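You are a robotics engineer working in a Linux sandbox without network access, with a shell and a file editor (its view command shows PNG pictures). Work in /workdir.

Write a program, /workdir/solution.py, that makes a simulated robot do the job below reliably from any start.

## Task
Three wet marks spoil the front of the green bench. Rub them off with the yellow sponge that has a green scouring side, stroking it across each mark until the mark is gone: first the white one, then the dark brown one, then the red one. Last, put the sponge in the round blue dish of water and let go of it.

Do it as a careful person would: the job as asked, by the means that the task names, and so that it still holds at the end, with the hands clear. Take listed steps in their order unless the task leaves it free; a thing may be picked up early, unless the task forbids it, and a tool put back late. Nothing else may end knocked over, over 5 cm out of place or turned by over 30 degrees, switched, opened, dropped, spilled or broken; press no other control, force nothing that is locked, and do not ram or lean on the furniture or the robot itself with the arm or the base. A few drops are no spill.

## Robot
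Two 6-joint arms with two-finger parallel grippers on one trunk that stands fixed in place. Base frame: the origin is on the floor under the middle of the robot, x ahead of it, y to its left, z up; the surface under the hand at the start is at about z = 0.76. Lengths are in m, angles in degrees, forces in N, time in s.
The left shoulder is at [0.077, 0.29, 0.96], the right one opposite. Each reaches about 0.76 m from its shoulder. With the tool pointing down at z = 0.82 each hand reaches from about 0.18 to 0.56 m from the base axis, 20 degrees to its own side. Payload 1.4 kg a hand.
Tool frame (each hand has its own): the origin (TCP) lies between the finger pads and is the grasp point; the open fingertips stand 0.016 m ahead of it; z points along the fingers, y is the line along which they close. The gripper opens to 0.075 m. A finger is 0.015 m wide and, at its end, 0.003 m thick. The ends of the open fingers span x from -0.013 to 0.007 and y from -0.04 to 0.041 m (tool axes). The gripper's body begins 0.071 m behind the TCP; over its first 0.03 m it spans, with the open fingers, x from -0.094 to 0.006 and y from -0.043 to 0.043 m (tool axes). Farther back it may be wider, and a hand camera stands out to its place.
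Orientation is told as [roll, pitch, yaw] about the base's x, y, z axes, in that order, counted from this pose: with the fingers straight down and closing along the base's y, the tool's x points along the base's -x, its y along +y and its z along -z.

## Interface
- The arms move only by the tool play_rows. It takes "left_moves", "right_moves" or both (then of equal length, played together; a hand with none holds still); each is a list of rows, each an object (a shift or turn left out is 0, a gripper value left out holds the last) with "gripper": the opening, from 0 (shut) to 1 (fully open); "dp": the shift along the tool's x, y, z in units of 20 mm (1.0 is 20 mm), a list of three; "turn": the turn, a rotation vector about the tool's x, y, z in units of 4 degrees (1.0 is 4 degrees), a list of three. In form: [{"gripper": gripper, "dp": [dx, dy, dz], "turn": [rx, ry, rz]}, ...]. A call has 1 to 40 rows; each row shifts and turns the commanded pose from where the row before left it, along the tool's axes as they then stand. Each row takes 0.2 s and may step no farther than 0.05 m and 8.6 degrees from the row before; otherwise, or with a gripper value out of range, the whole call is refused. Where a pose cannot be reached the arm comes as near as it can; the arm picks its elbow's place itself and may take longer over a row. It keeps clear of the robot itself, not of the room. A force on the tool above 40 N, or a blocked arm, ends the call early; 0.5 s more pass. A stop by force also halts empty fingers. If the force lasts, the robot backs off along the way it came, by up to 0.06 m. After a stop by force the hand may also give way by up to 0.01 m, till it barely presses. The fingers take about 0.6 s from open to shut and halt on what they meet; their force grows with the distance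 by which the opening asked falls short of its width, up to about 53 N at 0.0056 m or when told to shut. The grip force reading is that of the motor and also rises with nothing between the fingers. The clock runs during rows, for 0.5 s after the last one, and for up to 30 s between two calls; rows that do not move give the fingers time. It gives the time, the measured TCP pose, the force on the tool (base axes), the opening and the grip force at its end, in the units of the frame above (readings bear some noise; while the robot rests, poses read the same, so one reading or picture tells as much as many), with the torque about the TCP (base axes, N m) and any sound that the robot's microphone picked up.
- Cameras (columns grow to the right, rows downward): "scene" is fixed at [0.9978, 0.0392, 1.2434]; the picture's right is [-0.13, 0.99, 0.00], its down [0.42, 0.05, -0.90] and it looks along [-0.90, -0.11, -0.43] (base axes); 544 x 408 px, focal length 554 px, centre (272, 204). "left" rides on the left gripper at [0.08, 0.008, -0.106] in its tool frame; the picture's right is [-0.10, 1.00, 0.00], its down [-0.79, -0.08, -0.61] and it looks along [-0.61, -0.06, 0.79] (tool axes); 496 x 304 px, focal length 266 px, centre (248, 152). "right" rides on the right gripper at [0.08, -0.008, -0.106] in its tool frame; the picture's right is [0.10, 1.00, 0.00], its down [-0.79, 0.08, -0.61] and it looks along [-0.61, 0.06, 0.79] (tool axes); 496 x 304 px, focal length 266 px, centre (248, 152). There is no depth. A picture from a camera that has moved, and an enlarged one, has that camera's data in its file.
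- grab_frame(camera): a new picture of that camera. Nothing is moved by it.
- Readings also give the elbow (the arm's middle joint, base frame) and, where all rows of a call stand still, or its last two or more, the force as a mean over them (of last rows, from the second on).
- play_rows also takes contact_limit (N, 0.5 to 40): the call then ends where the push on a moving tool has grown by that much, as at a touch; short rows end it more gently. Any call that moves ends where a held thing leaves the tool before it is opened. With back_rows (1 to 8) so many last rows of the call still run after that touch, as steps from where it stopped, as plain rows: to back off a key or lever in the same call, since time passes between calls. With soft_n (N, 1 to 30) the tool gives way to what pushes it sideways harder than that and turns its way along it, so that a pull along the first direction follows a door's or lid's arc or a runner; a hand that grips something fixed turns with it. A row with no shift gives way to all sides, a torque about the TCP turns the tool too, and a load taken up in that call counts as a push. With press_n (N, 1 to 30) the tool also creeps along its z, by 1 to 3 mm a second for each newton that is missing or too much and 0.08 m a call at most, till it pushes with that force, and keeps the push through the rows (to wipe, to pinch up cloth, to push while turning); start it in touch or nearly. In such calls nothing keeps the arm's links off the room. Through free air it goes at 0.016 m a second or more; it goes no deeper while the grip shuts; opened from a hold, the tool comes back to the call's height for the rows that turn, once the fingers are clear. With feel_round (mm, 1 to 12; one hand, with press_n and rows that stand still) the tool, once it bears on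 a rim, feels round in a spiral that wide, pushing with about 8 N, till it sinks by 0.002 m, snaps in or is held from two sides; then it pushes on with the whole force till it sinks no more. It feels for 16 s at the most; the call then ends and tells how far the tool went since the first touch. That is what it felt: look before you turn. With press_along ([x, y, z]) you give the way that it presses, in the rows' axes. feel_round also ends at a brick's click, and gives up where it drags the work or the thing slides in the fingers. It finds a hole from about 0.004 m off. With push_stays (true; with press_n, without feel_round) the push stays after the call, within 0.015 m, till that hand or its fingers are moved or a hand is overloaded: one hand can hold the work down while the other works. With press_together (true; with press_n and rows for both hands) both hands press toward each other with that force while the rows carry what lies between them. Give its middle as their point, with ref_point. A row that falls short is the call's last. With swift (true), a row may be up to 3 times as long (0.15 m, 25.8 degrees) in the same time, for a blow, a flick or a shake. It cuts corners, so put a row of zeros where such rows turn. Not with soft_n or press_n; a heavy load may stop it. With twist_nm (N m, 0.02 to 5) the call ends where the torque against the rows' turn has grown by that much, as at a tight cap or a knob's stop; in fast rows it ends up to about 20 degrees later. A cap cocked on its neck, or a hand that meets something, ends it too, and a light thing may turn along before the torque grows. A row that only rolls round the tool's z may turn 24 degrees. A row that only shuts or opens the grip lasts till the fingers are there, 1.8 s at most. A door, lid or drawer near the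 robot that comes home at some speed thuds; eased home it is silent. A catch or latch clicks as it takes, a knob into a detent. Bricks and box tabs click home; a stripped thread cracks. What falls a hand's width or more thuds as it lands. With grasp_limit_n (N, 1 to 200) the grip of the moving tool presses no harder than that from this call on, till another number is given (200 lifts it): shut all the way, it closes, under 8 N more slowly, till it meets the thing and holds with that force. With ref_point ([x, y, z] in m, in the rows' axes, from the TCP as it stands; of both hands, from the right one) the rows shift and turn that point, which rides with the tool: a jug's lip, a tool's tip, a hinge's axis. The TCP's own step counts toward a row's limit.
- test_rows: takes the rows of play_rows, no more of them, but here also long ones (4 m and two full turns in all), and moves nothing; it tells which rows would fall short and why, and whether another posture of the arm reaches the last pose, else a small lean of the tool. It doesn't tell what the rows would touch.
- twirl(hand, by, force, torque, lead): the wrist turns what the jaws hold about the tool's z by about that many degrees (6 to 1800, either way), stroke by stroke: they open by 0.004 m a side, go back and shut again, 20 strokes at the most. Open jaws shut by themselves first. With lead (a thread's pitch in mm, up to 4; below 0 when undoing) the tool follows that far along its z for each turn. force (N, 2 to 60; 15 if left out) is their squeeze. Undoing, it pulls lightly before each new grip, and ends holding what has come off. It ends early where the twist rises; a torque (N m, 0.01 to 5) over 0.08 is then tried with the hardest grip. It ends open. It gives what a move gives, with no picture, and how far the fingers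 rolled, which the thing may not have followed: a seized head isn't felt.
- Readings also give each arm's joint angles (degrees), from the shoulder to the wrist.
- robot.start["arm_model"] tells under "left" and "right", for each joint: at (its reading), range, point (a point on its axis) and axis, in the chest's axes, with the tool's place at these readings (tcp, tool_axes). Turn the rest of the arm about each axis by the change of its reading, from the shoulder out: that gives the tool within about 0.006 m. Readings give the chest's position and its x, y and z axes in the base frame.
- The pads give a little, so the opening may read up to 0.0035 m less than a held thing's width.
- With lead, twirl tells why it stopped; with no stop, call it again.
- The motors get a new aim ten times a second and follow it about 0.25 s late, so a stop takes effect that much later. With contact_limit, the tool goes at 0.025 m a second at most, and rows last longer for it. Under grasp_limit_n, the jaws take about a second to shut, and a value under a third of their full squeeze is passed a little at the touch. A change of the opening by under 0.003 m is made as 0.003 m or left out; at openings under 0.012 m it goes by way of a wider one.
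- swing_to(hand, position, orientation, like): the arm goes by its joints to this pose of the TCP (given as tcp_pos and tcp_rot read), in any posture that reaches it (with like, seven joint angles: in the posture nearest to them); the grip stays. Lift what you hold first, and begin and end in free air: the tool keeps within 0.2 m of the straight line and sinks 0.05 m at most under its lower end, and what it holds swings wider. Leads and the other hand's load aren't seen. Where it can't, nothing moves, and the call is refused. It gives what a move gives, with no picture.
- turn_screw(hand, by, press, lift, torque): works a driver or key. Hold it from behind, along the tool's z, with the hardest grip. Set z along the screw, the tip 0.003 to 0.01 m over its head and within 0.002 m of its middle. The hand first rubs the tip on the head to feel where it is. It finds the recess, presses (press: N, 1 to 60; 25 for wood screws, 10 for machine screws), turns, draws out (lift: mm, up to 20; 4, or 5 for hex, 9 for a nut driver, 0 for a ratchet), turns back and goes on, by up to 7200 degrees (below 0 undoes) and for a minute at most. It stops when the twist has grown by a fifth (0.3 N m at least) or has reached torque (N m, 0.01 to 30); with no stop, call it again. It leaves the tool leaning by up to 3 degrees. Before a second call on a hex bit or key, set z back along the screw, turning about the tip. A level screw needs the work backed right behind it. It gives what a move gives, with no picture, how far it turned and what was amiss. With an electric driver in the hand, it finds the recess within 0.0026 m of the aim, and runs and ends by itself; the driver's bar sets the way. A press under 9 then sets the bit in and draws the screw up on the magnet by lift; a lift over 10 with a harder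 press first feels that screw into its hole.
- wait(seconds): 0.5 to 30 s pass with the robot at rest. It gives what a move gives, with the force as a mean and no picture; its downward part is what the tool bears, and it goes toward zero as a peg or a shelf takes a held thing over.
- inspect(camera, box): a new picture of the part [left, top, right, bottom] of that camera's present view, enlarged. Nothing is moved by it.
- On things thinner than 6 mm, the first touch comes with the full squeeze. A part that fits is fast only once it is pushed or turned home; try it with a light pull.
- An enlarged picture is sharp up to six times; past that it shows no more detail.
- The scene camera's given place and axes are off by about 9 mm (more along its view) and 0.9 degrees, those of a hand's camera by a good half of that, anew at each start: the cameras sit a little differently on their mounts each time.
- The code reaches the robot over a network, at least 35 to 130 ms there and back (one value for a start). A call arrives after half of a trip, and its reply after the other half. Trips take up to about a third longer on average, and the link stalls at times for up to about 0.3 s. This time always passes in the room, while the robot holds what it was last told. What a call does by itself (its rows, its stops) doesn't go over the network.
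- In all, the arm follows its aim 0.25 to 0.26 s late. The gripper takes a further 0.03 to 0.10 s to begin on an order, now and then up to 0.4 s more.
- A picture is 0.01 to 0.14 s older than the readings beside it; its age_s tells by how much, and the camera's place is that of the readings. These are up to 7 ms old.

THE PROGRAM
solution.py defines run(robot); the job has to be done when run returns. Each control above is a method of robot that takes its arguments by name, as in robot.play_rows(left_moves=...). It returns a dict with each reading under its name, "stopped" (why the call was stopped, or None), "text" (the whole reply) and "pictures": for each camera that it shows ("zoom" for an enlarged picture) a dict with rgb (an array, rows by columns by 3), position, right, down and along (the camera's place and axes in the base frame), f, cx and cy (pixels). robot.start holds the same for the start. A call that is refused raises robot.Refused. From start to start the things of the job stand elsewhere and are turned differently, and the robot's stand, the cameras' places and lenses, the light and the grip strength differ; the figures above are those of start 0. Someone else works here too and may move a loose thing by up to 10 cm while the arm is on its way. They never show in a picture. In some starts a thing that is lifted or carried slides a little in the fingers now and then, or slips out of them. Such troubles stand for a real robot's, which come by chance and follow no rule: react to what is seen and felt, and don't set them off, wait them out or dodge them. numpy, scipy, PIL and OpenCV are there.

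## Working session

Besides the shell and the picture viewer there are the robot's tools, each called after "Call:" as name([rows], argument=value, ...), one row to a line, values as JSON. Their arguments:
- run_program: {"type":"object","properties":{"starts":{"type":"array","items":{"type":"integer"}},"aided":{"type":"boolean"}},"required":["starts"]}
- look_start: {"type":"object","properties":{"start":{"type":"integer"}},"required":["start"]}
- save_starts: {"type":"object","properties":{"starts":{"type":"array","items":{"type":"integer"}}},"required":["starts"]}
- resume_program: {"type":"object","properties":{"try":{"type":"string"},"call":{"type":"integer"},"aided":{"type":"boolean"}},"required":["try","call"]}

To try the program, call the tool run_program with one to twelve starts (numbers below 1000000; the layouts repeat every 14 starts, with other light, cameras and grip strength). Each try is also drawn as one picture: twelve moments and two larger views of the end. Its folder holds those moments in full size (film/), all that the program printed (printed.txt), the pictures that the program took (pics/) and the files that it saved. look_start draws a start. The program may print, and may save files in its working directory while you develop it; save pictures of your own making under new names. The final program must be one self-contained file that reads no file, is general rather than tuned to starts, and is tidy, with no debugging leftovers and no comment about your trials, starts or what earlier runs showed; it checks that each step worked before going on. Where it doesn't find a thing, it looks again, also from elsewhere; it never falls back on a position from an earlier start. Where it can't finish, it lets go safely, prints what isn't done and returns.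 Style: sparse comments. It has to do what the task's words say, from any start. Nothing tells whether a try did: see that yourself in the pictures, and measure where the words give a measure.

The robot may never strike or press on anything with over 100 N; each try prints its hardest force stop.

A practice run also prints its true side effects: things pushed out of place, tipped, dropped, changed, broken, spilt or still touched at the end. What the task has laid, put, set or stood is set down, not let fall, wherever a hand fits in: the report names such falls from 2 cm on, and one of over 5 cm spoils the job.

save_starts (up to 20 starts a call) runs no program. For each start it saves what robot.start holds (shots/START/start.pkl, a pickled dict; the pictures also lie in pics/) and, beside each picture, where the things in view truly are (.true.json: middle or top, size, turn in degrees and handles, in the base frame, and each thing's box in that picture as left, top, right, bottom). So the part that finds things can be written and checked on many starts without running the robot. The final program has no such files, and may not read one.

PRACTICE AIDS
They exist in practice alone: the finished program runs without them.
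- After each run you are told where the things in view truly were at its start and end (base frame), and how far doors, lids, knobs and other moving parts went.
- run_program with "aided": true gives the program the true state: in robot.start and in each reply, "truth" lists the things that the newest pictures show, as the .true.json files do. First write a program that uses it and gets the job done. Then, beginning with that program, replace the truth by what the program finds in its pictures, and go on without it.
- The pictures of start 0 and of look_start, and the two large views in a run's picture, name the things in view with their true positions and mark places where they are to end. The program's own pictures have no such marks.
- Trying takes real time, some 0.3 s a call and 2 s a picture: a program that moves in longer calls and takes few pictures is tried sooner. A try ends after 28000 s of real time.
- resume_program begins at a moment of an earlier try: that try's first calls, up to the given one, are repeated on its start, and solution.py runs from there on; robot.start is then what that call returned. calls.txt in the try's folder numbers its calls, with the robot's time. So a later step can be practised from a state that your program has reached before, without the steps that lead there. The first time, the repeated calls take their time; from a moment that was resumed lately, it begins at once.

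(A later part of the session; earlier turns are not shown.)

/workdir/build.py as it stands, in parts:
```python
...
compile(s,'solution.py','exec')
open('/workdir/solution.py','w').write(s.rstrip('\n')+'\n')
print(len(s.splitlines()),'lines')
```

```bash
cd /workdir && ls runs | tail -12; ls runs/010_start5 runs/010_start5/film; grep -n -v -E "stroke|servo|refit|lowering|held fit" runs/010_start5/log.txt | cut -c1-330 | sed -n 1,70p; cat dev/pics.py dev/pat.py
```

```text
008_start0
008_start4
008_start5
009_start0
009_start4
009_start5
010_start0
010_start1
010_start2
010_start4
010_start5
010_start8
runs/010_start5:
calls.txt
film
film.png
log.pkl
log.txt
pics
printed.txt
solution.py

runs/010_start5/film:
00_0s.png
01_24s.png
02_41s.png
03_64s.png
04_80s.png
05_103s.png
06_124s.png
07_156s.png
08_185s.png
09_230s.png
10_272s.png
11_320s.png
1:[8 8.7] survey {'white': array([0.5374, 0.0989, 0.76  ]), 'brown': array([ 0.5698, -0.0175,  0.76  ]), 'red': array([0.4415, 0.05  , 0.76  ]), 'sponge': array([0.5006, 0.191 , 0.76  ]), 'dish': array([ 0.4571, -0.2089,  0.76  ])}
2:[8 8.7] share [('sponge', 'left', 0.0, 11.93), ('white', 'left', 0.0, 0.7), ('brown', 'left', 0.0, 0.0), ('red', 'left', 0.0, 0.0), ('dish', 'right', 0.0, 1.4)]
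3:[12 14.9] pick left flat [0.5026 0.1995 0.7755] 109.5073138545171 0.05 [  0.5026   0.1995   0.7825   0.     -40.     -70.4927]
21:[26 27.8] STOP left stopped in row 1 (left hand): the held thing left the tool; the commanded pose is now the measured one [] [  0.512    0.1942   0.7782  -4.8775 -37.6453 -68.5913] [  0.5136   0.1939   0.7834  -4.6    -38.4    -68.8   ] 0.0297 12.1
22:[28 29.0] gripped left [  0.5135   0.1942   0.7841  -4.7    -38.5    -68.7   ] err [-0.0001  0.0003  0.0007] 0.0297 11.3 sponge [0.515, 0.193, 0.778] zs [0.765 0.765 0.767 0.766] rel [ 0.0017  0.001  -0.0061] dish-sponge [-0.05  -0.404]
23:[31 30.6] overlap 0.76 11.0 0.0294
28:[43 42.8] touch left [  0.5558   0.1001   0.7833  -4.6    -39.8    -22.8   ] err [ 0.0048 -0.0029  0.0141] 0.0297 11.1 sponge [0.555, 0.098, 0.778] zs [0.766 0.765 0.767 0.768] rel [ 0.0001 -0.0022 -0.0053] dish-sponge [-0.09  -0.309]
30:[44 42.8] rub offset [-0.0072  0.0042 -0.0155]
40:[56 58.3] remains [(25, array([-0.0058, -0.0318]))] 2611 False
45:[63 64.5] touch left [  0.551    0.0894   0.7836  -4.7    -39.9    -23.2   ] err [ 0.0048 -0.0022  0.0139] 0.0297 11.3 sponge [0.551, 0.09, 0.778] zs [0.766 0.765 0.767 0.768] rel [-0.0002  0.0006 -0.0056] dish-sponge [-0.086 -0.301]
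47:[64 64.5] rub offset [-0.0057  0.0006 -0.0155]
57:[76 77.8] remains [(7, array([ 0.0041, -0.0263])), (5, array([-0.0015, -0.0217]))] 79 False
63:[84 85.3] touch left [  0.5552   0.0803   0.7819  -4.8    -40.3    -23.1   ] err [ 0.0067 -0.0029  0.0191] 0.0297 12.1 sponge [0.555, 0.081, 0.777] zs [0.765 0.765 0.767 0.767] rel [-0.0005  0.0006 -0.0049] dish-sponge [-0.09  -0.292]
65:[85 85.3] rub offset [-0.0065  0.0031 -0.0155]
75:[97 99.2] remains [] 40 False
76:[97 99.2] share [('brown', 'left', 0.18, 0.0), ('red', 'left', 0.0, 0.0), ('dish', 'right', 0.0, 1.57)]
77:[98 99.2] overlap 0.75 10.8 0.0294
82:[110 110.6] touch left [  0.5905  -0.0061   0.7843  -4.5    -40.2    -31.1   ] err [ 0.0041 -0.0042  0.0184] 0.0297 11.2 sponge [0.59, -0.009, 0.778] zs [0.766 0.765 0.767 0.768] rel [ 0.0011 -0.0027 -0.0063] dish-sponge [-0.125 -0.202]
84:[111 110.6] rub offset [-0.0093 -0.0101 -0.0155]
94:[123 126.7] remains [] 1949 False
99:[130 133.0] touch left [  0.5855  -0.0181   0.7857  -4.7    -39.9    -31.5   ] err [ 0.0033 -0.0023  0.0169] 0.0294 11.0 sponge [0.586, -0.019, 0.778] zs [0.766 0.765 0.768 0.768] rel [ 0.0009 -0.0005 -0.0077] dish-sponge [-0.121 -0.192]
101:[131 133.0] rub offset [-0.0041  0.0002 -0.0155]
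111:[143 148.8] remains [] 117 False
117:[152 157.1] touch left [  0.5871  -0.0316   0.7859  -4.7    -40.     -31.    ] err [ 0.0025 -0.0055  0.019 ] 0.0294 11.2 sponge [0.587, -0.035, 0.778] zs [0.766 0.765 0.768 0.768] rel [ 0.0017 -0.003  -0.0079] dish-sponge [-0.122 -0.176]
119:[153 157.1] rub offset [-0.0073 -0.0083 -0.0155]
129:[165 172.8] remains [] 0 False
130:[165 172.8] share [('red', 'left', 0.0, 0.0), ('dish', 'right', 0.0, 1.57)]
131:[166 172.8] overlap 0.79 10.7 0.0294
137:[178 184.0] touch left [  0.4589   0.0477   0.7808  -4.5    -39.9    -32.8   ] err [ 0.0053 -0.0037  0.0153] 0.0297 11.6 sponge [0.459, 0.047, 0.777] zs [0.764 0.765 0.767 0.766] rel [ 0.0005 -0.0005 -0.0038] dish-sponge [ 0.006 -0.258]
139:[179 184.0] rub offset [-0.01    0.0059 -0.0155]
149:[191 200.1] remains [(74, array([-0.0128,  0.0184])), (41, array([-0.023 , -0.0146]))] 1664 True
154:[198 206.4] touch left [  0.4417   0.0692   0.7796  -4.5    -39.9    -32.5   ] err [ 0.0056 -0.0028  0.0133] 0.0297 12.5 sponge [0.442, 0.067, 0.777] zs [0.764 0.765 0.766 0.766] rel [ 0.0014 -0.0017 -0.0026] dish-sponge [ 0.023 -0.278]
156:[199 206.4] rub offset [-0.0059  0.0033 -0.0155]
166:[211 222.6] remains [(41, array([-0.0102, -0.0332]))] 129 False
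171:[218 228.9] touch left [  0.4303   0.0374   0.7814  -4.7    -39.8    -32.8   ] err [ 0.0048 -0.0019  0.0137] 0.0297 11.7 sponge [0.431, 0.036, 0.777] zs [0.765 0.765 0.767 0.766] rel [ 0.0013 -0.0008 -0.0044] dish-sponge [ 0.034 -0.247]
173:[219 228.9] rub offset [-0.0051 -0.0002 -0.0155]
183:[231 245.4] remains [] 63 False
189:[239 252.6] touch left [  0.4317   0.0342   0.78    -4.9    -40.2    -32.5   ] err [ 0.0056 -0.004   0.0162] 0.0297 12.4 sponge [0.432, 0.033, 0.777] zs [0.764 0.765 0.766 0.766] rel [ 0.0009 -0.0009 -0.003 ] dish-sponge [ 0.033 -0.244]
191:[240 252.6] rub offset [-0.0049  0.005  -0.0155]
201:[252 268.9] remains [] 0 False
202:[252 268.9] share [('dish', 'right', 0.0, 1.57)]
203:[253 272.3] lay down [  0.4389   0.004    0.78    -4.7    -38.5      0.1078]
207:[259 278.8] touch left [  0.4427   0.0012   0.7821  -5.8    -39.8      0.6   ] err [ 0.0038 -0.0028  0.0169] 0.0297 12.4 sponge [0.442, 0.0, 0.777] zs [0.764 0.765 0.767 0.766] rel [-0.0007 -0.0012 -0.0051] dish-sponge [ 0.023 -0.211]
208:[261 279.9] release left [  0.4415   0.0006   0.7829  -5.7    -39.7      0.4   ] err [ 0.0026 -0.0034  0.0072] 0.0297 11.5 sponge [0.442, 0.0, 0.777] zs [0.764 0.764 0.767 0.766] rel [ 0.0005 -0.0006 -0.0059] dish-sponge [ 0.023 -0.211]
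209:[265 288.2] EXTRA {'heard': 'thud'}
210:[268 292.2] pick right flat [0.3387 0.1934 0.7755] -7.334204535940525 -0.009999999999999998 [  0.3387   0.1934   0.7825   0.     -30.      -7.3342]
211:[268 292.2] TROUBLE the sponge lay badly for taking
212:[268 292.2] share [('sponge', 'right', 0.0, 0.0), ('dish', 'right', 0.0, 1.57)]
213:[272 296.6] pick right flat [0.3338 0.1878 0.7755] -7.771383691748732 -0.004999999999999998 [  0.3338   0.1878   0.7825   0.     -30.      -7.7714]
214:[272 296.6] TROUBLE the sponge lay badly for taking
215:[272 296.6] share [('sponge', 'right', 0.0, 0.0), ('dish', 'right', 0.0, 1.57)]
216:[274 298.3] pick right flat [0.3335 0.1876 0.7755] -7.99790038541034 -0.004999999999999998 [  0.3335   0.1876   0.7825   0.     -30.      -7.9979]
217:[274 298.3] TROUBLE the sponge lay badly for taking
218:[274 298.3] share [('sponge', 'right', 0.0, 0.0), ('dish', 'right', 0.0, 1.57)]
219:[276 300.0] pick right flat [0.3336 0.1876 0.7755] -7.863655665102887 -0.004999999999999998 [  0.3336   0.1876   0.7825   0.     -30.      -7.8637]
220:[276 300.0] TROUBLE the sponge lay badly for taking
221:[276 300.0] share [('sponge', 'right', 0.0, 0.0), ('dish', 'right', 0.0, 1.57)]
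222:[278 301.7] pick right flat [0.3337 0.1875 0.7755] -7.7279915676431346 -0.004999999999999998 [  0.3337   0.1875   0.7825   0.     -30.      -7.728 ]
223:[278 301.7] TROUBLE the sponge lay badly for taking
224:[278 301.7] share [('sponge', 'right', 0.0, 0.0), ('dish', 'right', 0.0, 1.57)]
225:[280 303.3] pick right flat [0.3336 0.1875 0.7755] 171.7926971375868 -0.004999999999999998 [  0.3336   0.1875   0.7825   0.     -30.      -8.2073]
226:[280 303.3] TROUBLE the sponge lay badly for taking
227:[280 303.3] share [('sponge', 'right', 0.0, 0.0), ('dish', 'right', 0.0, 1.57)]
228:[282 305.0] pick right flat [0.3337 0.1873 0.7755] -8.27542525491204 -0.004999999999999998 [  0.3337   0.1873   0.7825   0.     -30.      -8.2754]
229:[282 305.0] TROUBLE the sponge lay badly for taking
230:[282 305.0] share [('sponge', 'right', 0.0, 0.0), ('dish', 'right', 0.0, 1.57)]
231:[284 306.7] pick right flat [0.3337 0.1874 0.7755] -8.290571317732807 -0.004999999999999998 [  0.3337   0.1874   0.7825   0.     -30.      -8.2906]
232:[284 306.7] TROUBLE the sponge lay badly for taking
233:[284 306.7] share [('sponge', 'right', 0.0, 0.0), ('dish', 'right', 0.0, 1.57)]
234:[286 308.4] pick right flat [0.3338 0.1874 0.7755] -8.058360258394025 -0.004999999999999998 [  0.3338   0.1874   0.7825   0.     -30.      -8.0584]
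import sys,pickle,cv2,numpy as np
out,d,cols,scale=sys.argv[1],sys.argv[2],int(sys.argv[3]),float(sys.argv[4])
L=pickle.load(open(f'runs/{d}/log.pkl','rb'))['pics']; ims=[]
sel=sys.argv[5:]
def want(n,t):
    for s in sel:
        if '-' in s:
            a,b=map(int,s.split('-'))
            if a<=n<=b: return True
        elif s.isdigit():
            if n==int(s): return True
        elif s in t: return True
for n,t,pic,pose,tr in L:
    if want(n,t):
        im=cv2.resize(pic['rgb'][...,::-1],None,fx=scale,fy=scale,interpolation=cv2.INTER_AREA).copy()
        cv2.putText(im,f'{n} {t}',(3,14),0,.45,(0,255,255),1); ims.append(im)
H=max(i.shape[0] for i in ims);W=max(i.shape[1] for i in ims)
ims=[cv2.copyMakeBorder(i,0,H-i.shape[0],0,W-i.shape[1],0) for i in ims]
while len(ims)%cols: ims.append(ims[0]*0)
cv2.imwrite(out,np.vstack([np.hstack(ims[k:k+cols]) for k in range(0,len(ims),cols)]))
import sys,pickle,cv2,numpy as np
sys.path.insert(0,'/workdir'); import solution as S
rows=[]
for d in sys.argv[2:]:
    L=pickle.load(open(f'runs/{d}/log.pkl','rb'))['patches']; ims=[]
    for n,c,pic,lo,hi in L:
        p=S.Patch(pic,(lo[0],hi[0],lo[1],hi[1]),.001); im=p.redraw(pic['rgb'])[:199,:199,::-1].copy()
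        cv2.putText(im,f'{d[9:]}: {n}',(2,12),0,.4,(0,255,255),1); ims.append(cv2.resize(im,(160,160),interpolation=cv2.INTER_AREA))
    rows+= [ims[k:k+12] for k in range(0,len(ims),12)]
W=max(len(r) for r in rows)
cv2.imwrite(sys.argv[1],np.vstack([np.hstack(r+[r[0]*0]*(W-len(r))) for r in rows]))
```

```bash
cd /workdir && sed -n 250,275p runs/010_start5/calls.txt | cut -c1-300; cat runs/010_start5/printed.txt | tail -30; cat shots/5/*.true.json 2>/dev/null | head -5; ls shots/5 shots/5/pics
```

```text
250 267.5 s play_rows
251 268.9 s play_rows
252 269.0 s inspect
253 272.3 s play_rows
254 274.2 s play_rows
255 275.8 s play_rows
256 276.8 s play_rows
257 277.8 s play_rows
258 278.8 s play_rows
259 278.9 s grab_frame
260 279.9 s play_rows
261 280.0 s grab_frame
262 281.6 s play_rows
263 283.8 s play_rows
264 284.8 s play_rows
265 288.2 s play_rows
266 291.2 s play_rows
267 292.2 s play_rows
268 292.3 s grab_frame
269 293.8 s play_rows
270 295.6 s play_rows
271 296.6 s play_rows
272 296.7 s grab_frame
273 298.3 s play_rows
274 298.4 s grab_frame
275 300.0 s play_rows
done: white
done: brown
done: red
the sponge lay badly for taking; trying again
the sponge lay badly for taking; trying again
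the sponge lay badly for taking; trying again
the sponge lay badly for taking; trying again
the sponge lay badly for taking; trying again
the sponge lay badly for taking; trying again
the sponge lay badly for taking; trying again
the sponge lay badly for taking; trying again
the sponge lay badly for taking; trying again
the sponge lay badly for taking; trying again
the sponge lay badly for taking; trying again
the sponge lay badly for taking; trying again
the sponge lay badly for taking; trying again
the sponge lay badly for taking; trying again
the sponge lay badly for taking; trying again
stopped: the sponge lay badly for taking; not done: dish
shots/5:
pics
start.pkl

shots/5/pics:
000_left.json
000_left.png
000_left.true.json
000_right.json
000_right.png
000_right.true.json
000_scene.json
000_scene.png
000_scene.true.json
```

```bash
cd /workdir && cp solution.py dev/solution_010.py && cat > solution.py <<'E'
import numpy as np
from scipy.spatial.transform import Rotation
from PIL import Image
def run(robot):
    print([k for k in robot.start])
    n=[0]
    def show(tag,r):
        print(tag, r['left_tcp_pos'], r['left_tcp_rot'], r['left_grip_width'], r['left_finger_force'], r['left_force'], r.get('heard'), r['stopped'])
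        for cam in ('left','scene'):
            if cam=='scene': g=robot.inspect(camera='scene',box=[170,120,370,270])
            else: g=robot.grab_frame(camera=cam)
            for x in g.get('truth',[]):
                if x['name']=='sponge' and cam=='left': print('   ',x['centre'],np.array(x['corners'])[:,2])
        return r
    r=show('start',robot.start)
    r=show('open',robot.play_rows(left_moves=[{'gripper':1},{},{}]))
    ax=Rotation.from_euler('xyz',r['left_tcp_rot'],degrees=True).as_matrix()@np.diag([-1.,1,-1])
    for k in range(4):
        r=show('up',robot.play_rows(left_moves=[{'dp':(ax.T@[0,0,.0125]/.02).tolist()}]*2))
E
```

```text
(no output)
```

Call:
resume_program(try="010_start5", call=260, aided=true)

```text
start 5: the program ran to its end; ended at 287 s after 17 calls; force stops 0; side effects: none; picture: runs/011_start5/film.png
truly, at the start (base frame, m): sponge middle [0.511, 0.193, 0.776]; blue water dish middle [0.465, -0.211, 0.787], turned 89.0 degrees
truly, at the end (base frame, m): sponge middle [0.441, 0.002, 0.776]; blue water dish middle [0.465, -0.211, 0.787], turned 89.0 degrees; steel strip middle [0.686, 0.296, 0.761], turned 57.0 degrees; steel strip middle [0.709, 0.299, 0.761], turned 64.0 degrees; steel strip middle [0.742, 0.304, 0.761], turned 70.0 degrees
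['stopped', 'text', 'time_s', 'left_tcp_pos', 'left_tcp_rot', 'left_force', 'left_moment', 'left_grip_width', 'left_finger_force', 'left_joint angles', 'left_elbow', 'right_tcp_pos', 'right_tcp_rot', 'right_force', 'right_moment', 'right_grip_width', 'right_finger_force', 'right_joint angles', 'right_elbow', "left joints allow a turn about the tool's z of", 'chest position', 'chest axes', 'truth', 'pictures', 'arm_model']
start [0.4416, 0.0006, 0.7829] [-5.7, -39.7, 0.4] 0.0297 12.1 [-1.3, 1.6, 1.5] None None
    [0.442, 0.0, 0.777] [0.764 0.764 0.767 0.766]
open [0.4413, 0.0015, 0.7823] [-5.5, -39.6, 0.3] 0.0749 0.1 [-0.6, 1.0, 1.5] None None
    [0.442, 0.0, 0.776] [0.763 0.763 0.763 0.777]
up [0.4345, 0.0069, 0.7927] [-3.5, -37.9, -1.0] 0.0749 0.0 [3.0, -1.1, -3.9] None None
    [0.441, 0.002, 0.776] [0.789 0.763 0.789 0.789]
up [0.4356, 0.0068, 0.8182] [-3.6, -38.0, -0.9] 0.0749 0.0 [1.9, -0.4, -2.1] None None
    [0.441, 0.002, 0.776] [0.789 0.763 0.789 0.789]
up [0.437, 0.0064, 0.8437] [-3.6, -38.0, -0.9] 0.0749 0.0 [-0.3, 1.3, -3.0] None None
    [0.441, 0.002, 0.776] [0.789 0.763 0.789 0.789]
up [0.4388, 0.0059, 0.8683] [-3.6, -38.0, -0.8] 0.0749 0.0 [-0.5, 1.3, -2.9] None None
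    [0.441, 0.002, 0.776] [0.789 0.763 0.789 0.789]
```

```bash
cd /workdir && cat > solution.py <<'E'
import numpy as np
from scipy.spatial.transform import Rotation
from PIL import Image
def run(robot):
    def show(tag,r):
        print(tag, r['left_tcp_pos'], r['left_tcp_rot'], r['left_grip_width'], r['left_finger_force'], r['left_force'], r.get('heard'), r['stopped'])
        for cam in ('left','scene'):
            if cam=='scene': g=robot.inspect(camera='scene',box=[170,120,370,270])
            else: g=robot.grab_frame(camera=cam)
            for x in g.get('truth',[]):
                if x['name']=='sponge' and cam=='left': print('   ',x['centre'],np.array(x['corners'])[:,2])
        return r
    r=show('start',robot.start)
E
```

```text
(no output)
```

Call:
resume_program(try="010_start5", call=263, aided=true)

```text
start 5: the program ran to its end; ended at 284 s after 2 calls; force stops 0; side effects: sponge is still touched; picture: runs/012_start5/film.png
truly, at the start (base frame, m): sponge middle [0.511, 0.193, 0.776]; blue water dish middle [0.465, -0.211, 0.787], turned 89.0 degrees
truly, at the end (base frame, m): sponge middle [0.441, -0.001, 0.85]; blue water dish middle [0.465, -0.211, 0.787], turned 89.0 degrees; steel strip middle [0.686, 0.296, 0.761], turned 57.0 degrees; steel strip middle [0.709, 0.299, 0.761], turned 64.0 degrees; steel strip middle [0.742, 0.304, 0.761], turned 70.0 degrees
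start [0.4356, 0.008, 0.8739] [-3.2, -37.7, -1.1] 0.0749 0.0 [-2.8, 2.9, -1.8] None None
    [0.443, -0.002, 0.847] [0.86  0.843 0.834 0.852]
```

```bash
cd /workdir && ls runs/012_start5/pics runs/011_start5/pics; python - <<'E'
import cv2,glob,numpy as np
fs=sorted(glob.glob('runs/012_start5/pics/*.png'))[-2:]+sorted(glob.glob('runs/011_start5/pics/*.png'))[2:6]
ims=[cv2.resize(cv2.imread(f),(600,400)) for f in fs]
print(fs)
cv2.imwrite('dev/t.png',np.vstack([np.hstack(ims[k:k+2]) for k in (0,2,4)]))
E
```

```text
runs/011_start5/pics:
297_left.json
297_left.png
298_zoom.json
298_zoom.png
300_left.json
300_left.png
301_zoom.json
301_zoom.png
303_left.json
303_left.png
304_zoom.json
304_zoom.png
306_left.json
306_left.png
307_zoom.json
307_zoom.png
309_left.json
309_left.png
310_zoom.json
310_zoom.png
312_left.json
312_left.png
314_zoom.json
314_zoom.png

runs/012_start5/pics:
301_left.json
301_left.png
302_zoom.json
302_zoom.png
['runs/012_start5/pics/301_left.png', 'runs/012_start5/pics/302_zoom.png', 'runs/011_start5/pics/300_left.png', 'runs/011_start5/pics/301_zoom.png', 'runs/011_start5/pics/303_left.png', 'runs/011_start5/pics/304_zoom.png']
```

View /workdir/dev/t.png

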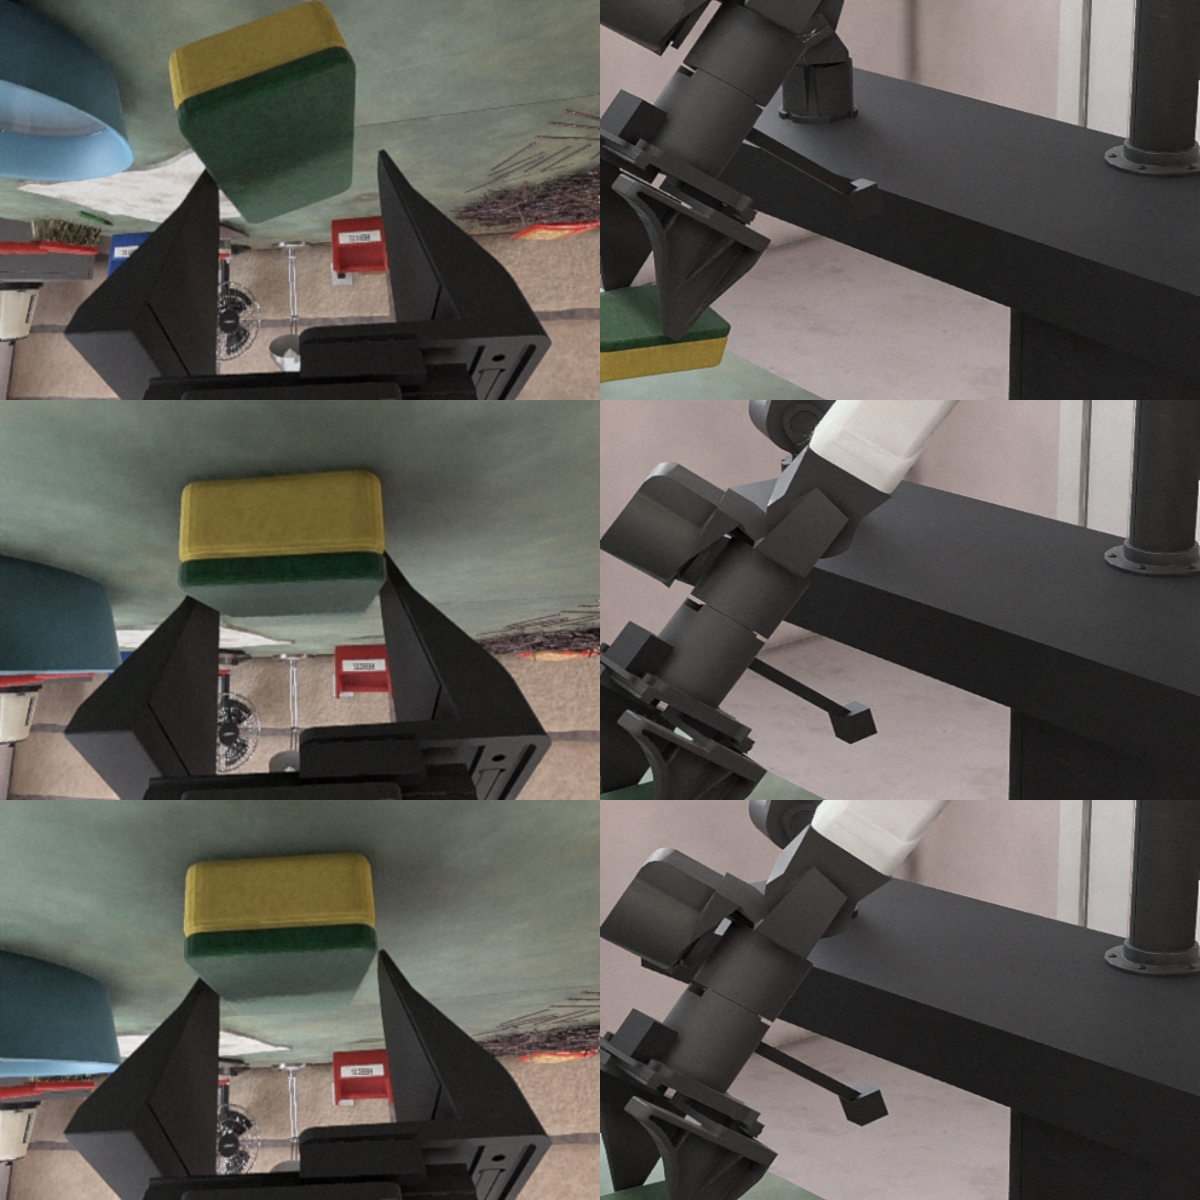

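```bash
cd /workdir && cp dev/solution_010.py solution.py && python dev/pat.py dev/t.png 010_start0 010_start1 010_start4 010_start5 010_start8 && python -c "
import cv2; print(cv2.imread('/workdir/dev/t.png').shape)"; grep -E "stroke" runs/010_start5/log.txt | sed -n 1,18p | cut -c1-200
```

```text
(1440, 1920, 3)
[45 44.0] stroke [0.03 0.  ] 1 [ 0.0027 -0.0005  0.0143] [-0.2     0.3     0.1277] 11.6 [-8.0, 2.3, 4.1] True
[46 45.6] stroke [-0.03  0.  ] 1 [ 0.0213 -0.0013  0.0165] [ 0.1    -3.1    -0.0723] 11.9 [6.4, -2.7, -1.1] True
[47 47.0] stroke [0.03 0.  ] 1 [-0.0001 -0.0011  0.0148] [-0.1     0.5     0.0277] 11.9 [-9.1, 3.9, 4.5] True
[48 48.6] stroke [-0.03  0.  ] 1 [ 0.0054 -0.0004  0.0163] [ 0.3    -3.2    -0.1723] 11.6 [7.3, -2.8, 0.8] True
[49 50.0] stroke [0. 0.] 1 [0.002  0.0007 0.0135] [0.     0.4    0.0277] 11.8 [-8.5, 2.2, 4.9] True
[50 51.2] stroke [0.    0.035] 1 [ 0.0075 -0.0124  0.0149] [-2.1    -0.6     0.1277] 11.4 [-5.2, -0.9, 3.2] True
[51 52.4] stroke [ 0.    -0.035] 0.2 [0.0103 0.0138 0.015 ] [ 2.1    -0.5     0.0277] 11.5 [2.2, 1.9, 2.6] True
[52 53.6] stroke [0.   0.02] 1 [ 0.0091 -0.0015  0.0146] [-1.6    -1.4    -0.1723] 11.9 [5.2, -5.7, 0.8] True
[53 55.0] stroke [0. 0.] 1 [0.0087 0.0051 0.0141] [ 2.4    -2.     -0.1723] 12.0 [3.8, 1.7, 2.0] True
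[65 65.8] stroke [0.03 0.  ] 1 [0.0039 0.0013 0.015 ] [-0.1     0.5    -0.1723] 11.9 [-8.8, 5.1, 4.4] True
[66 67.0] stroke [-0.03  0.  ] 0 [0.0205 0.0013 0.0161] [ 0.     -2.7    -0.2723] 11.2 [4.8, -1.4, 2.6] True
[67 68.0] stroke [0.03 0.  ] 1 [0.0016 0.0008 0.015 ] [-0.1     0.2    -0.2723] 11.9 [-8.2, 4.0, 4.8] True
[68 69.2] stroke [-0.03  0.  ] 0 [0.0063 0.0004 0.0163] [ 0.     -2.9    -0.3723] 11.3 [7.2, -2.5, 0.2] True
[69 70.0] stroke [0. 0.] 1 [0.0081 0.0001 0.0169] [ 0.     -1.3    -0.2723] 11.5 [-6.6, 3.9, 4.1] True
[70 71.2] stroke [0.    0.035] 1 [ 0.0102 -0.0104  0.0164] [-1.4    -0.9    -0.1723] 11.3 [-9.6, 0.4, 3.9] True
[71 72.4] stroke [ 0.    -0.035] 0 [0.0112 0.0119 0.0158] [ 2.     -0.7    -0.2723] 11.8 [2.8, 1.0, 2.2] True
[72 73.4] stroke [0.   0.02] 1 [0.0091 0.0011 0.0149] [-0.3    -2.     -0.5723] 11.1 [0.0, -1.9, 2.7] True
[73 74.6] stroke [0. 0.] 1 [0.0087 0.0051 0.0149] [ 2.5    -2.     -0.5723] 11.7 [1.9, 2.2, 1.2] True
```

View /workdir/dev/t.png

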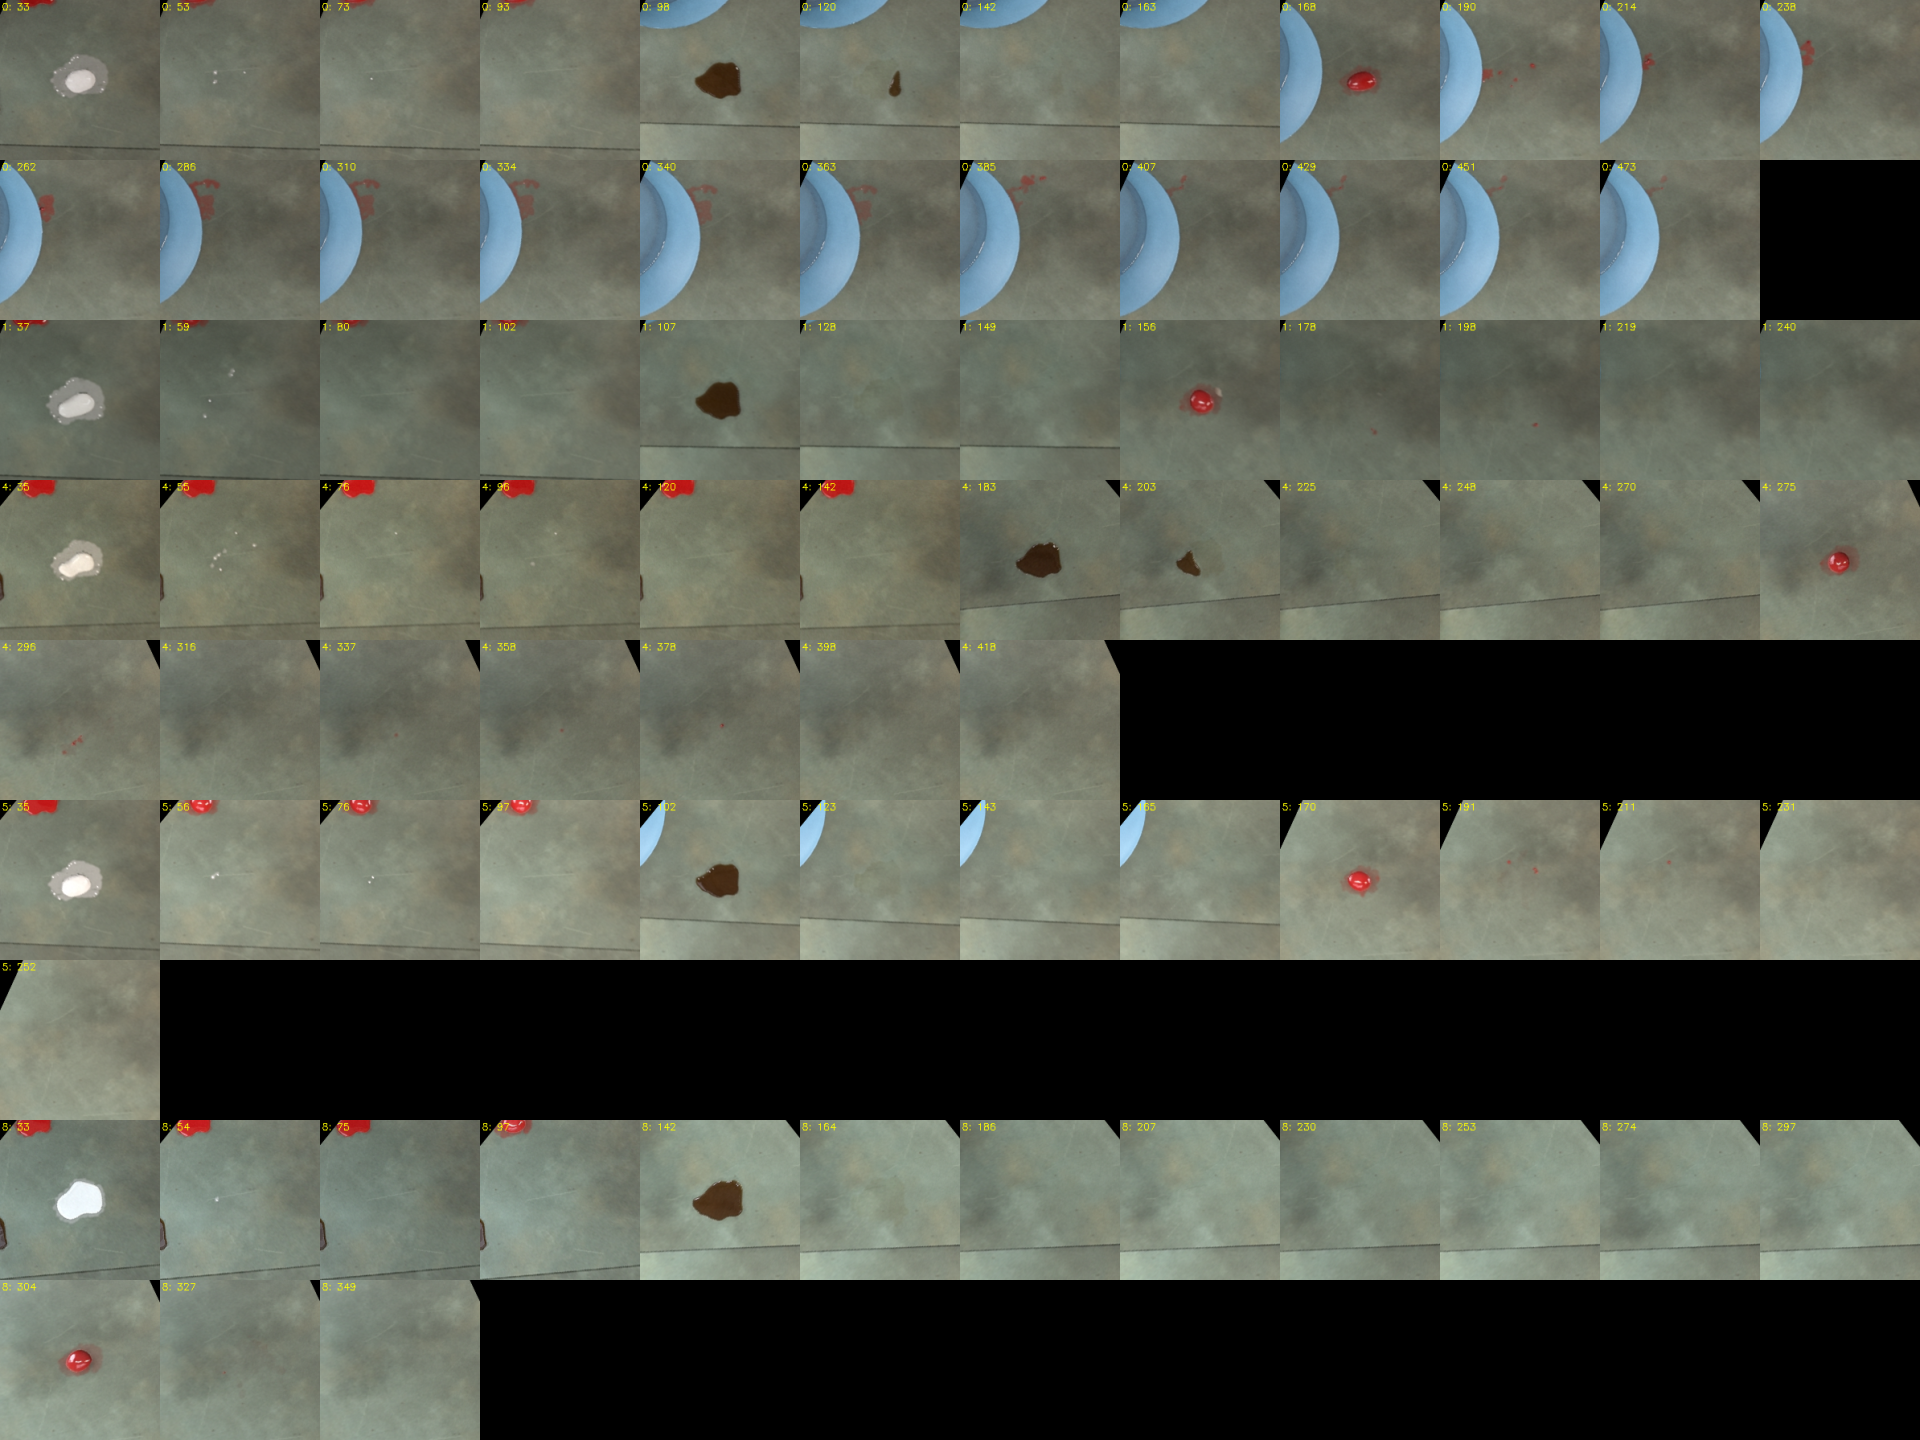

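```bash
cd /workdir && cat > dev/snag.py <<'E'
import numpy as np, cv2
from scipy.spatial.transform import Rotation
S='left'
def run(robot):
    ims=[]
    def show(tag,r):
        g=robot.grab_frame(camera=S); ims.append(g['pictures'][S]['rgb'][:220,100:400,::-1])
        t=[(x['centre'],np.array(x['corners'])[:,2].tolist()) for x in g.get('truth',[]) if x['name']=='sponge']
        print(tag, r[S+'_tcp_pos'], r[S+'_tcp_rot'], r[S+'_grip_width'], r[S+'_finger_force'], r.get('heard'), r['stopped'],t)
        return r
    r=robot.start
    ax=Rotation.from_euler('xyz',r[S+'_tcp_rot'],degrees=True).as_matrix()@np.diag([-1.,1,-1])
    def rows(d,n): return [{'dp':(ax.T@np.array(d)/n/.02).tolist()}]*n
    def go(tag,rs,**k): return show(tag,robot.play_rows(**{S+'_moves':rs},**k))
    try:
        BODY
    finally:
        while len(ims)%4: ims.append(ims[0]*0)
        cv2.imwrite('seq.png',np.vstack([np.hstack(ims[k:k+4]) for k in range(0,len(ims),4)]))
E
cat > dev/mk.sh <<'E'
#!/bin/bash
python - "$1" <<'P'
import sys
s=open('/workdir/dev/snag.py').read().replace('BODY',sys.argv[1].replace('\n','\n        '))
open('/workdir/solution.py','w').write(s)
P
E
chmod +x dev/mk.sh; dev/mk.sh "go('up',rows([0,0,.0267],2))
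go('up',rows([0,0,.0133],1))
go('up',rows([0,0,.0267],2))
go('up',rows([0,0,.04],3))"
```

```text
(no output)
```

Call:
resume_program(try="010_start5", call=262, aided=true)

```text
start 5: the program ran to its end; ended at 286 s after 8 calls; force stops 0; side effects: none; picture: runs/013_start5/film.png
truly, at the start (base frame, m): sponge middle [0.511, 0.193, 0.776]; blue water dish middle [0.465, -0.211, 0.787], turned 89.0 degrees
truly, at the end (base frame, m): sponge middle [0.44, 0.002, 0.776]; blue water dish middle [0.465, -0.211, 0.787], turned 89.0 degrees; steel strip middle [0.686, 0.296, 0.761], turned 57.0 degrees; steel strip middle [0.709, 0.299, 0.761], turned 64.0 degrees; steel strip middle [0.742, 0.304, 0.761], turned 70.0 degrees
up [0.435, 0.0067, 0.7942] [-3.5, -37.9, -1.0] 0.0749 0.0 None None [([0.44, 0.002, 0.776], [0.789, 0.763, 0.789, 0.789])]
up [0.4355, 0.0067, 0.8081] [-3.6, -38.0, -0.9] 0.0749 0.1 None None [([0.44, 0.002, 0.776], [0.789, 0.763, 0.789, 0.789])]
up [0.4372, 0.0063, 0.835] [-3.6, -38.0, -0.9] 0.0749 0.1 None None [([0.44, 0.002, 0.776], [0.789, 0.763, 0.789, 0.789])]
up [0.4385, 0.0056, 0.8741] [-3.5, -37.9, -0.9] 0.0749 0.1 None None [([0.44, 0.002, 0.776], [0.789, 0.763, 0.789, 0.789])]
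```

```bash
cd /workdir && dev/mk.sh "go('up',rows([0,0,.1066],8))"
```

```text
(no output)
```

Call:
resume_program(try="010_start5", call=262, aided=true)

```text
start 5: the program ran to its end; ended at 284 s after 2 calls; force stops 0; side effects: none; picture: runs/014_start5/film.png
truly, at the start (base frame, m): sponge middle [0.511, 0.193, 0.776]; blue water dish middle [0.465, -0.211, 0.787], turned 89.0 degrees
truly, at the end (base frame, m): sponge middle [0.44, 0.002, 0.776]; blue water dish middle [0.465, -0.211, 0.787], turned 89.0 degrees; steel strip middle [0.686, 0.296, 0.761], turned 57.0 degrees; steel strip middle [0.709, 0.299, 0.761], turned 64.0 degrees; steel strip middle [0.742, 0.304, 0.761], turned 70.0 degrees
up [0.4386, 0.0058, 0.8745] [-3.6, -38.0, -0.9] 0.0749 0.0 None None [([0.44, 0.002, 0.776], [0.763, 0.789, 0.789, 0.789])]
```

```bash
cd /workdir && dev/mk.sh "go('side',rows([0,.006,0.004],1))
go('up',rows([0,0,.04],3))
go('up',rows([0,0,.04],3))"
```

```text
(no output)
```

Call:
resume_program(try="010_start5", call=262, aided=true)

```text
start 5: the program ran to its end; ended at 285 s after 6 calls; force stops 0; side effects: sponge was let fall 2 cm into its place; picture: runs/015_start5/film.png
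truly, at the start (base frame, m): sponge middle [0.511, 0.193, 0.776]; blue water dish middle [0.465, -0.211, 0.787], turned 89.0 degrees
truly, at the end (base frame, m): sponge middle [0.436, -0.021, 0.776]; blue water dish middle [0.465, -0.211, 0.787], turned 89.0 degrees; steel strip middle [0.686, 0.296, 0.761], turned 57.0 degrees; steel strip middle [0.709, 0.299, 0.761], turned 64.0 degrees; steel strip middle [0.742, 0.304, 0.761], turned 70.0 degrees
side [0.4376, 0.0078, 0.7777] [-4.4, -38.8, -0.3] 0.0749 0.0 None None [([0.442, 0.0, 0.776], [0.789, 0.789, 0.763, 0.763])]
up [0.4337, 0.0121, 0.8119] [-3.4, -38.0, -0.9] 0.0749 0.1 None None [([0.44, 0.002, 0.781], [0.788, 0.792, 0.775, 0.77])]
up [0.4362, 0.0103, 0.8518] [-3.6, -38.1, -0.9] 0.0749 0.1 None None [([0.436, -0.021, 0.776], [0.789, 0.789, 0.789, 0.789])]
```

```bash
cd /workdir && for r in 008_start0 008_start5 009_start0 009_start5; do echo == $r; grep -E "^PRESS" runs/$r/solution.py; grep -E "stroke|STOP|touch|lowering" runs/$r/log.txt | cut -c1-190 | awk 'NR<=14'; echo ...; grep -E -B3 -A2 "STOP.*force" runs/$r/log.txt | cut -c1-260 | head -14; done
```

```text
== 008_start0
PRESS = 0.026
...
== 008_start5
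PRESS = 0.026
...
== 009_start0
PRESS = 0.026
[25 26.2] STOP left stopped in row 3 (left hand): the held thing left the tool; the commanded pose is now the measured one [] [  0.4465   0.1281   0.7828   4.654  -36.3654 -76.3724] [  0.446
[40 42.2] touch left [  0.5041   0.0505   0.7883   4.     -38.7    -29.5   ] err [ 0.006  -0.0028  0.0179] 0.0316 10.3 sponge [0.505, 0.054, 0.777] zs [0.765 0.767 0.765 0.765] rel [-0.0009 
[42 44.0] stroke [0.035 0.   ] [0.0046 0.0035 0.0233] [ 0.5     1.4    -0.2162] 11.5 True
[43 45.5] stroke [-0.035  0.   ] [0.0348 0.0024 0.0268] [ 0.     -4.9     0.1838] 10.1 True
[44 47.3] STOP left stopped in row 4 (left hand): the held thing left the tool; the commanded pose is now the measured one [] [  0.5291   0.0275   0.7623   4.4    -34.56   -29.3838] [  0.518
[44 47.3] stroke [0.035 0.   ] [-0.0195  0.0033  0.0273] [ 0.8     0.5    -0.1162] 10.9 False
[45 49.1] stroke [-0.035  0.   ] [ 0.01   -0.0008  0.0261] [-0.3    -3.5     0.4838] 10.6 True
[46 50.6] stroke [0. 0.] [ 0.0143 -0.0016  0.0205] [0.4    1.4    0.1838] 12.0 True
[47 52.0] stroke [0.   0.04] [ 0.0147 -0.028   0.0196] [-4.6    -0.3    -0.2162] 11.1 True
[48 53.5] stroke [ 0.   -0.04] [0.0141 0.0199 0.0219] [ 3.2    -0.7     0.0838] 11.4 True
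[49 55.3] stroke [0.   0.04] [ 0.0137 -0.0025  0.0216] [-4.3    -2.7    -0.3162] 11.3 True
[50 57.3] stroke [ 0.   -0.04] [0.0116 0.0003 0.025 ] [ 2.9    -2.4     0.1838] 11.0 True
[51 58.8] stroke [-0.035 -0.02 ] [ 0.0041 -0.0053  0.0255] [-0.3    -2.5     0.5838] 10.6 True
[52 61.0] stroke [ 0.035 -0.02 ] [ 0.003  -0.0062  0.0212] [ 0.5     0.6    -0.1162] 12.1 True
...
[310 400.5] stroke [ 0.   -0.04] [0.0272 0.0159 0.0264] [ 9.3    -4.5    -2.3216] 11.2 True
[311 402.2] EXTRA {"left joints allow a turn about the tool's z of": [100.0, -140.0]}
[311 402.2] stroke [-0.035 -0.02 ] [0.005  0.0022 0.0262] [ 4.8    -3.1    -2.8216] 11.6 True
[312 404.3] STOP left stopped in row 7 (left hand): the force on the tool passed its limit at 42 N (the readings are from after the stop); the commanded pose is now the measured one [] [  0.3964  -0.0275   0.7563   4.4    -36.68   -59.5784] [  0.3776   0.0097 
[312 404.3] EXTRA {"left joints allow a turn about the tool's z of": [100.0, -130.0]}
[312 404.3] stroke [ 0.035 -0.02 ] [-0.0328 -0.0088  0.0288] [-0.5     7.4     0.8784] 11.0 False
--
[313 406.0] stroke [0.035 0.02 ] [-0.0204 -0.0037  0.0221] [-7.3     4.      2.6784] 9.6 True
[314 408.2] EXTRA {"left joints allow a turn about the tool's z of": [100.0, -140.0]}
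[314 408.2] stroke [-0.035  0.02 ] [ 0.0078 -0.0025  0.0254] [ 3.4    -3.4    -3.5216] 12.3 True
[315 410.1] STOP left stopped in row 7 (left hand): the force on the tool passed its limit at 40 N (the readings are from after the stop); the commanded pose is now the measured one [] [  0.4155  -0.0305   0.7563   4.4    -39.64   -59.5784] [  0.4072   0.0228 
[315 410.1] EXTRA {"left joints allow a turn about the tool's z of": [100.0, -140.0]}
[315 410.1] stroke [0. 0.] [-0.0151  0.0154  0.0261] [1.6    1.3    0.9784] 11.4 False
--
== 009_start5
PRESS = 0.026
[24 29.3] STOP left stopped in row 1 (left hand): the held thing left the tool; the commanded pose is now the measured one [] [  0.5108   0.1958   0.7777  -5.3543 -37.6442 -68.568 ] [  0.512
[41 47.2] touch left [  0.5521   0.1001   0.78    -4.8    -40.5    -23.1   ] err [ 0.007  -0.0043  0.0202] 0.0297 11.7 sponge [0.553, 0.097, 0.777] zs [0.764 0.765 0.766 0.766] rel [ 0.002  
[43 48.7] stroke [0.035 0.   ] [ 0.0082 -0.0051  0.0245] [-0.4     0.7    -0.1667] 12.2 True
[44 50.3] stroke [-0.035  0.   ] [ 0.0332 -0.0019  0.0275] [ 0.4    -4.5    -0.7667] 11.3 True
[45 51.9] stroke [0.035 0.   ] [ 0.0002 -0.      0.0241] [-0.2     0.6    -0.3667] 12.1 True
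[46 53.9] stroke [-0.035  0.   ] [0.0119 0.0007 0.0268] [ 0.5    -4.     -0.6667] 11.4 True
[47 55.3] stroke [0. 0.] [0.     0.0012 0.0229] [-0.2     0.2    -0.2667] 12.2 True
[48 56.5] stroke [0.   0.04] [ 0.0123 -0.0218  0.024 ] [-3.6    -0.4    -0.0667] 11.5 True
[49 57.9] stroke [ 0.   -0.04] [0.015  0.0199 0.0226] [ 2.6    -0.6     0.1333] 12.6 True
[50 59.5] stroke [0.   0.04] [ 0.0112 -0.0038  0.0248] [-3.3    -1.9    -0.4667] 12.0 True
[51 61.3] stroke [ 0.   -0.04] [0.0137 0.006  0.0252] [ 4.3    -2.9    -0.5667] 11.2 True
[52 62.7] stroke [-0.035 -0.02 ] [0.0015 0.0002 0.0272] [ 1.1    -2.2    -0.5667] 11.2 True
[53 64.5] stroke [ 0.035 -0.02 ] [-0.0004  0.0047  0.0235] [0.1    0.2    0.1333] 12.1 True
[54 65.9] stroke [0.035 0.02 ] [-0.0004  0.0005  0.0261] [-3.     -0.9    -0.2667] 11.7 True
...
[253 329.7] stroke [ 0.   -0.04] [0.0155 0.0034 0.0237] [ 4.   -3.6   0.22] 12.3 True
[254 331.3] EXTRA {"left joints allow a turn about the tool's z of": [120.0, -120.0]}
[254 331.3] stroke [-0.035 -0.02 ] [ 0.0055 -0.0082  0.0254] [-1.1  -2.5   0.02] 11.4 True
[255 333.3] STOP left stopped in row 7 (left hand): the force on the tool passed its limit at 40 N (the readings are from after the stop); the commanded pose is now the measured one [] [  0.4637   0.0233   0.7538  -5.     -35.8    -32.62  ] [  0.4364   0.0259 
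[255 333.3] EXTRA {"left joints allow a turn about the tool's z of": [120.0, -120.0]}
[255 333.3] stroke [ 0.035 -0.02 ] [-0.0286 -0.0099  0.0247] [-2.7   1.9   0.62] 12.5 False
```

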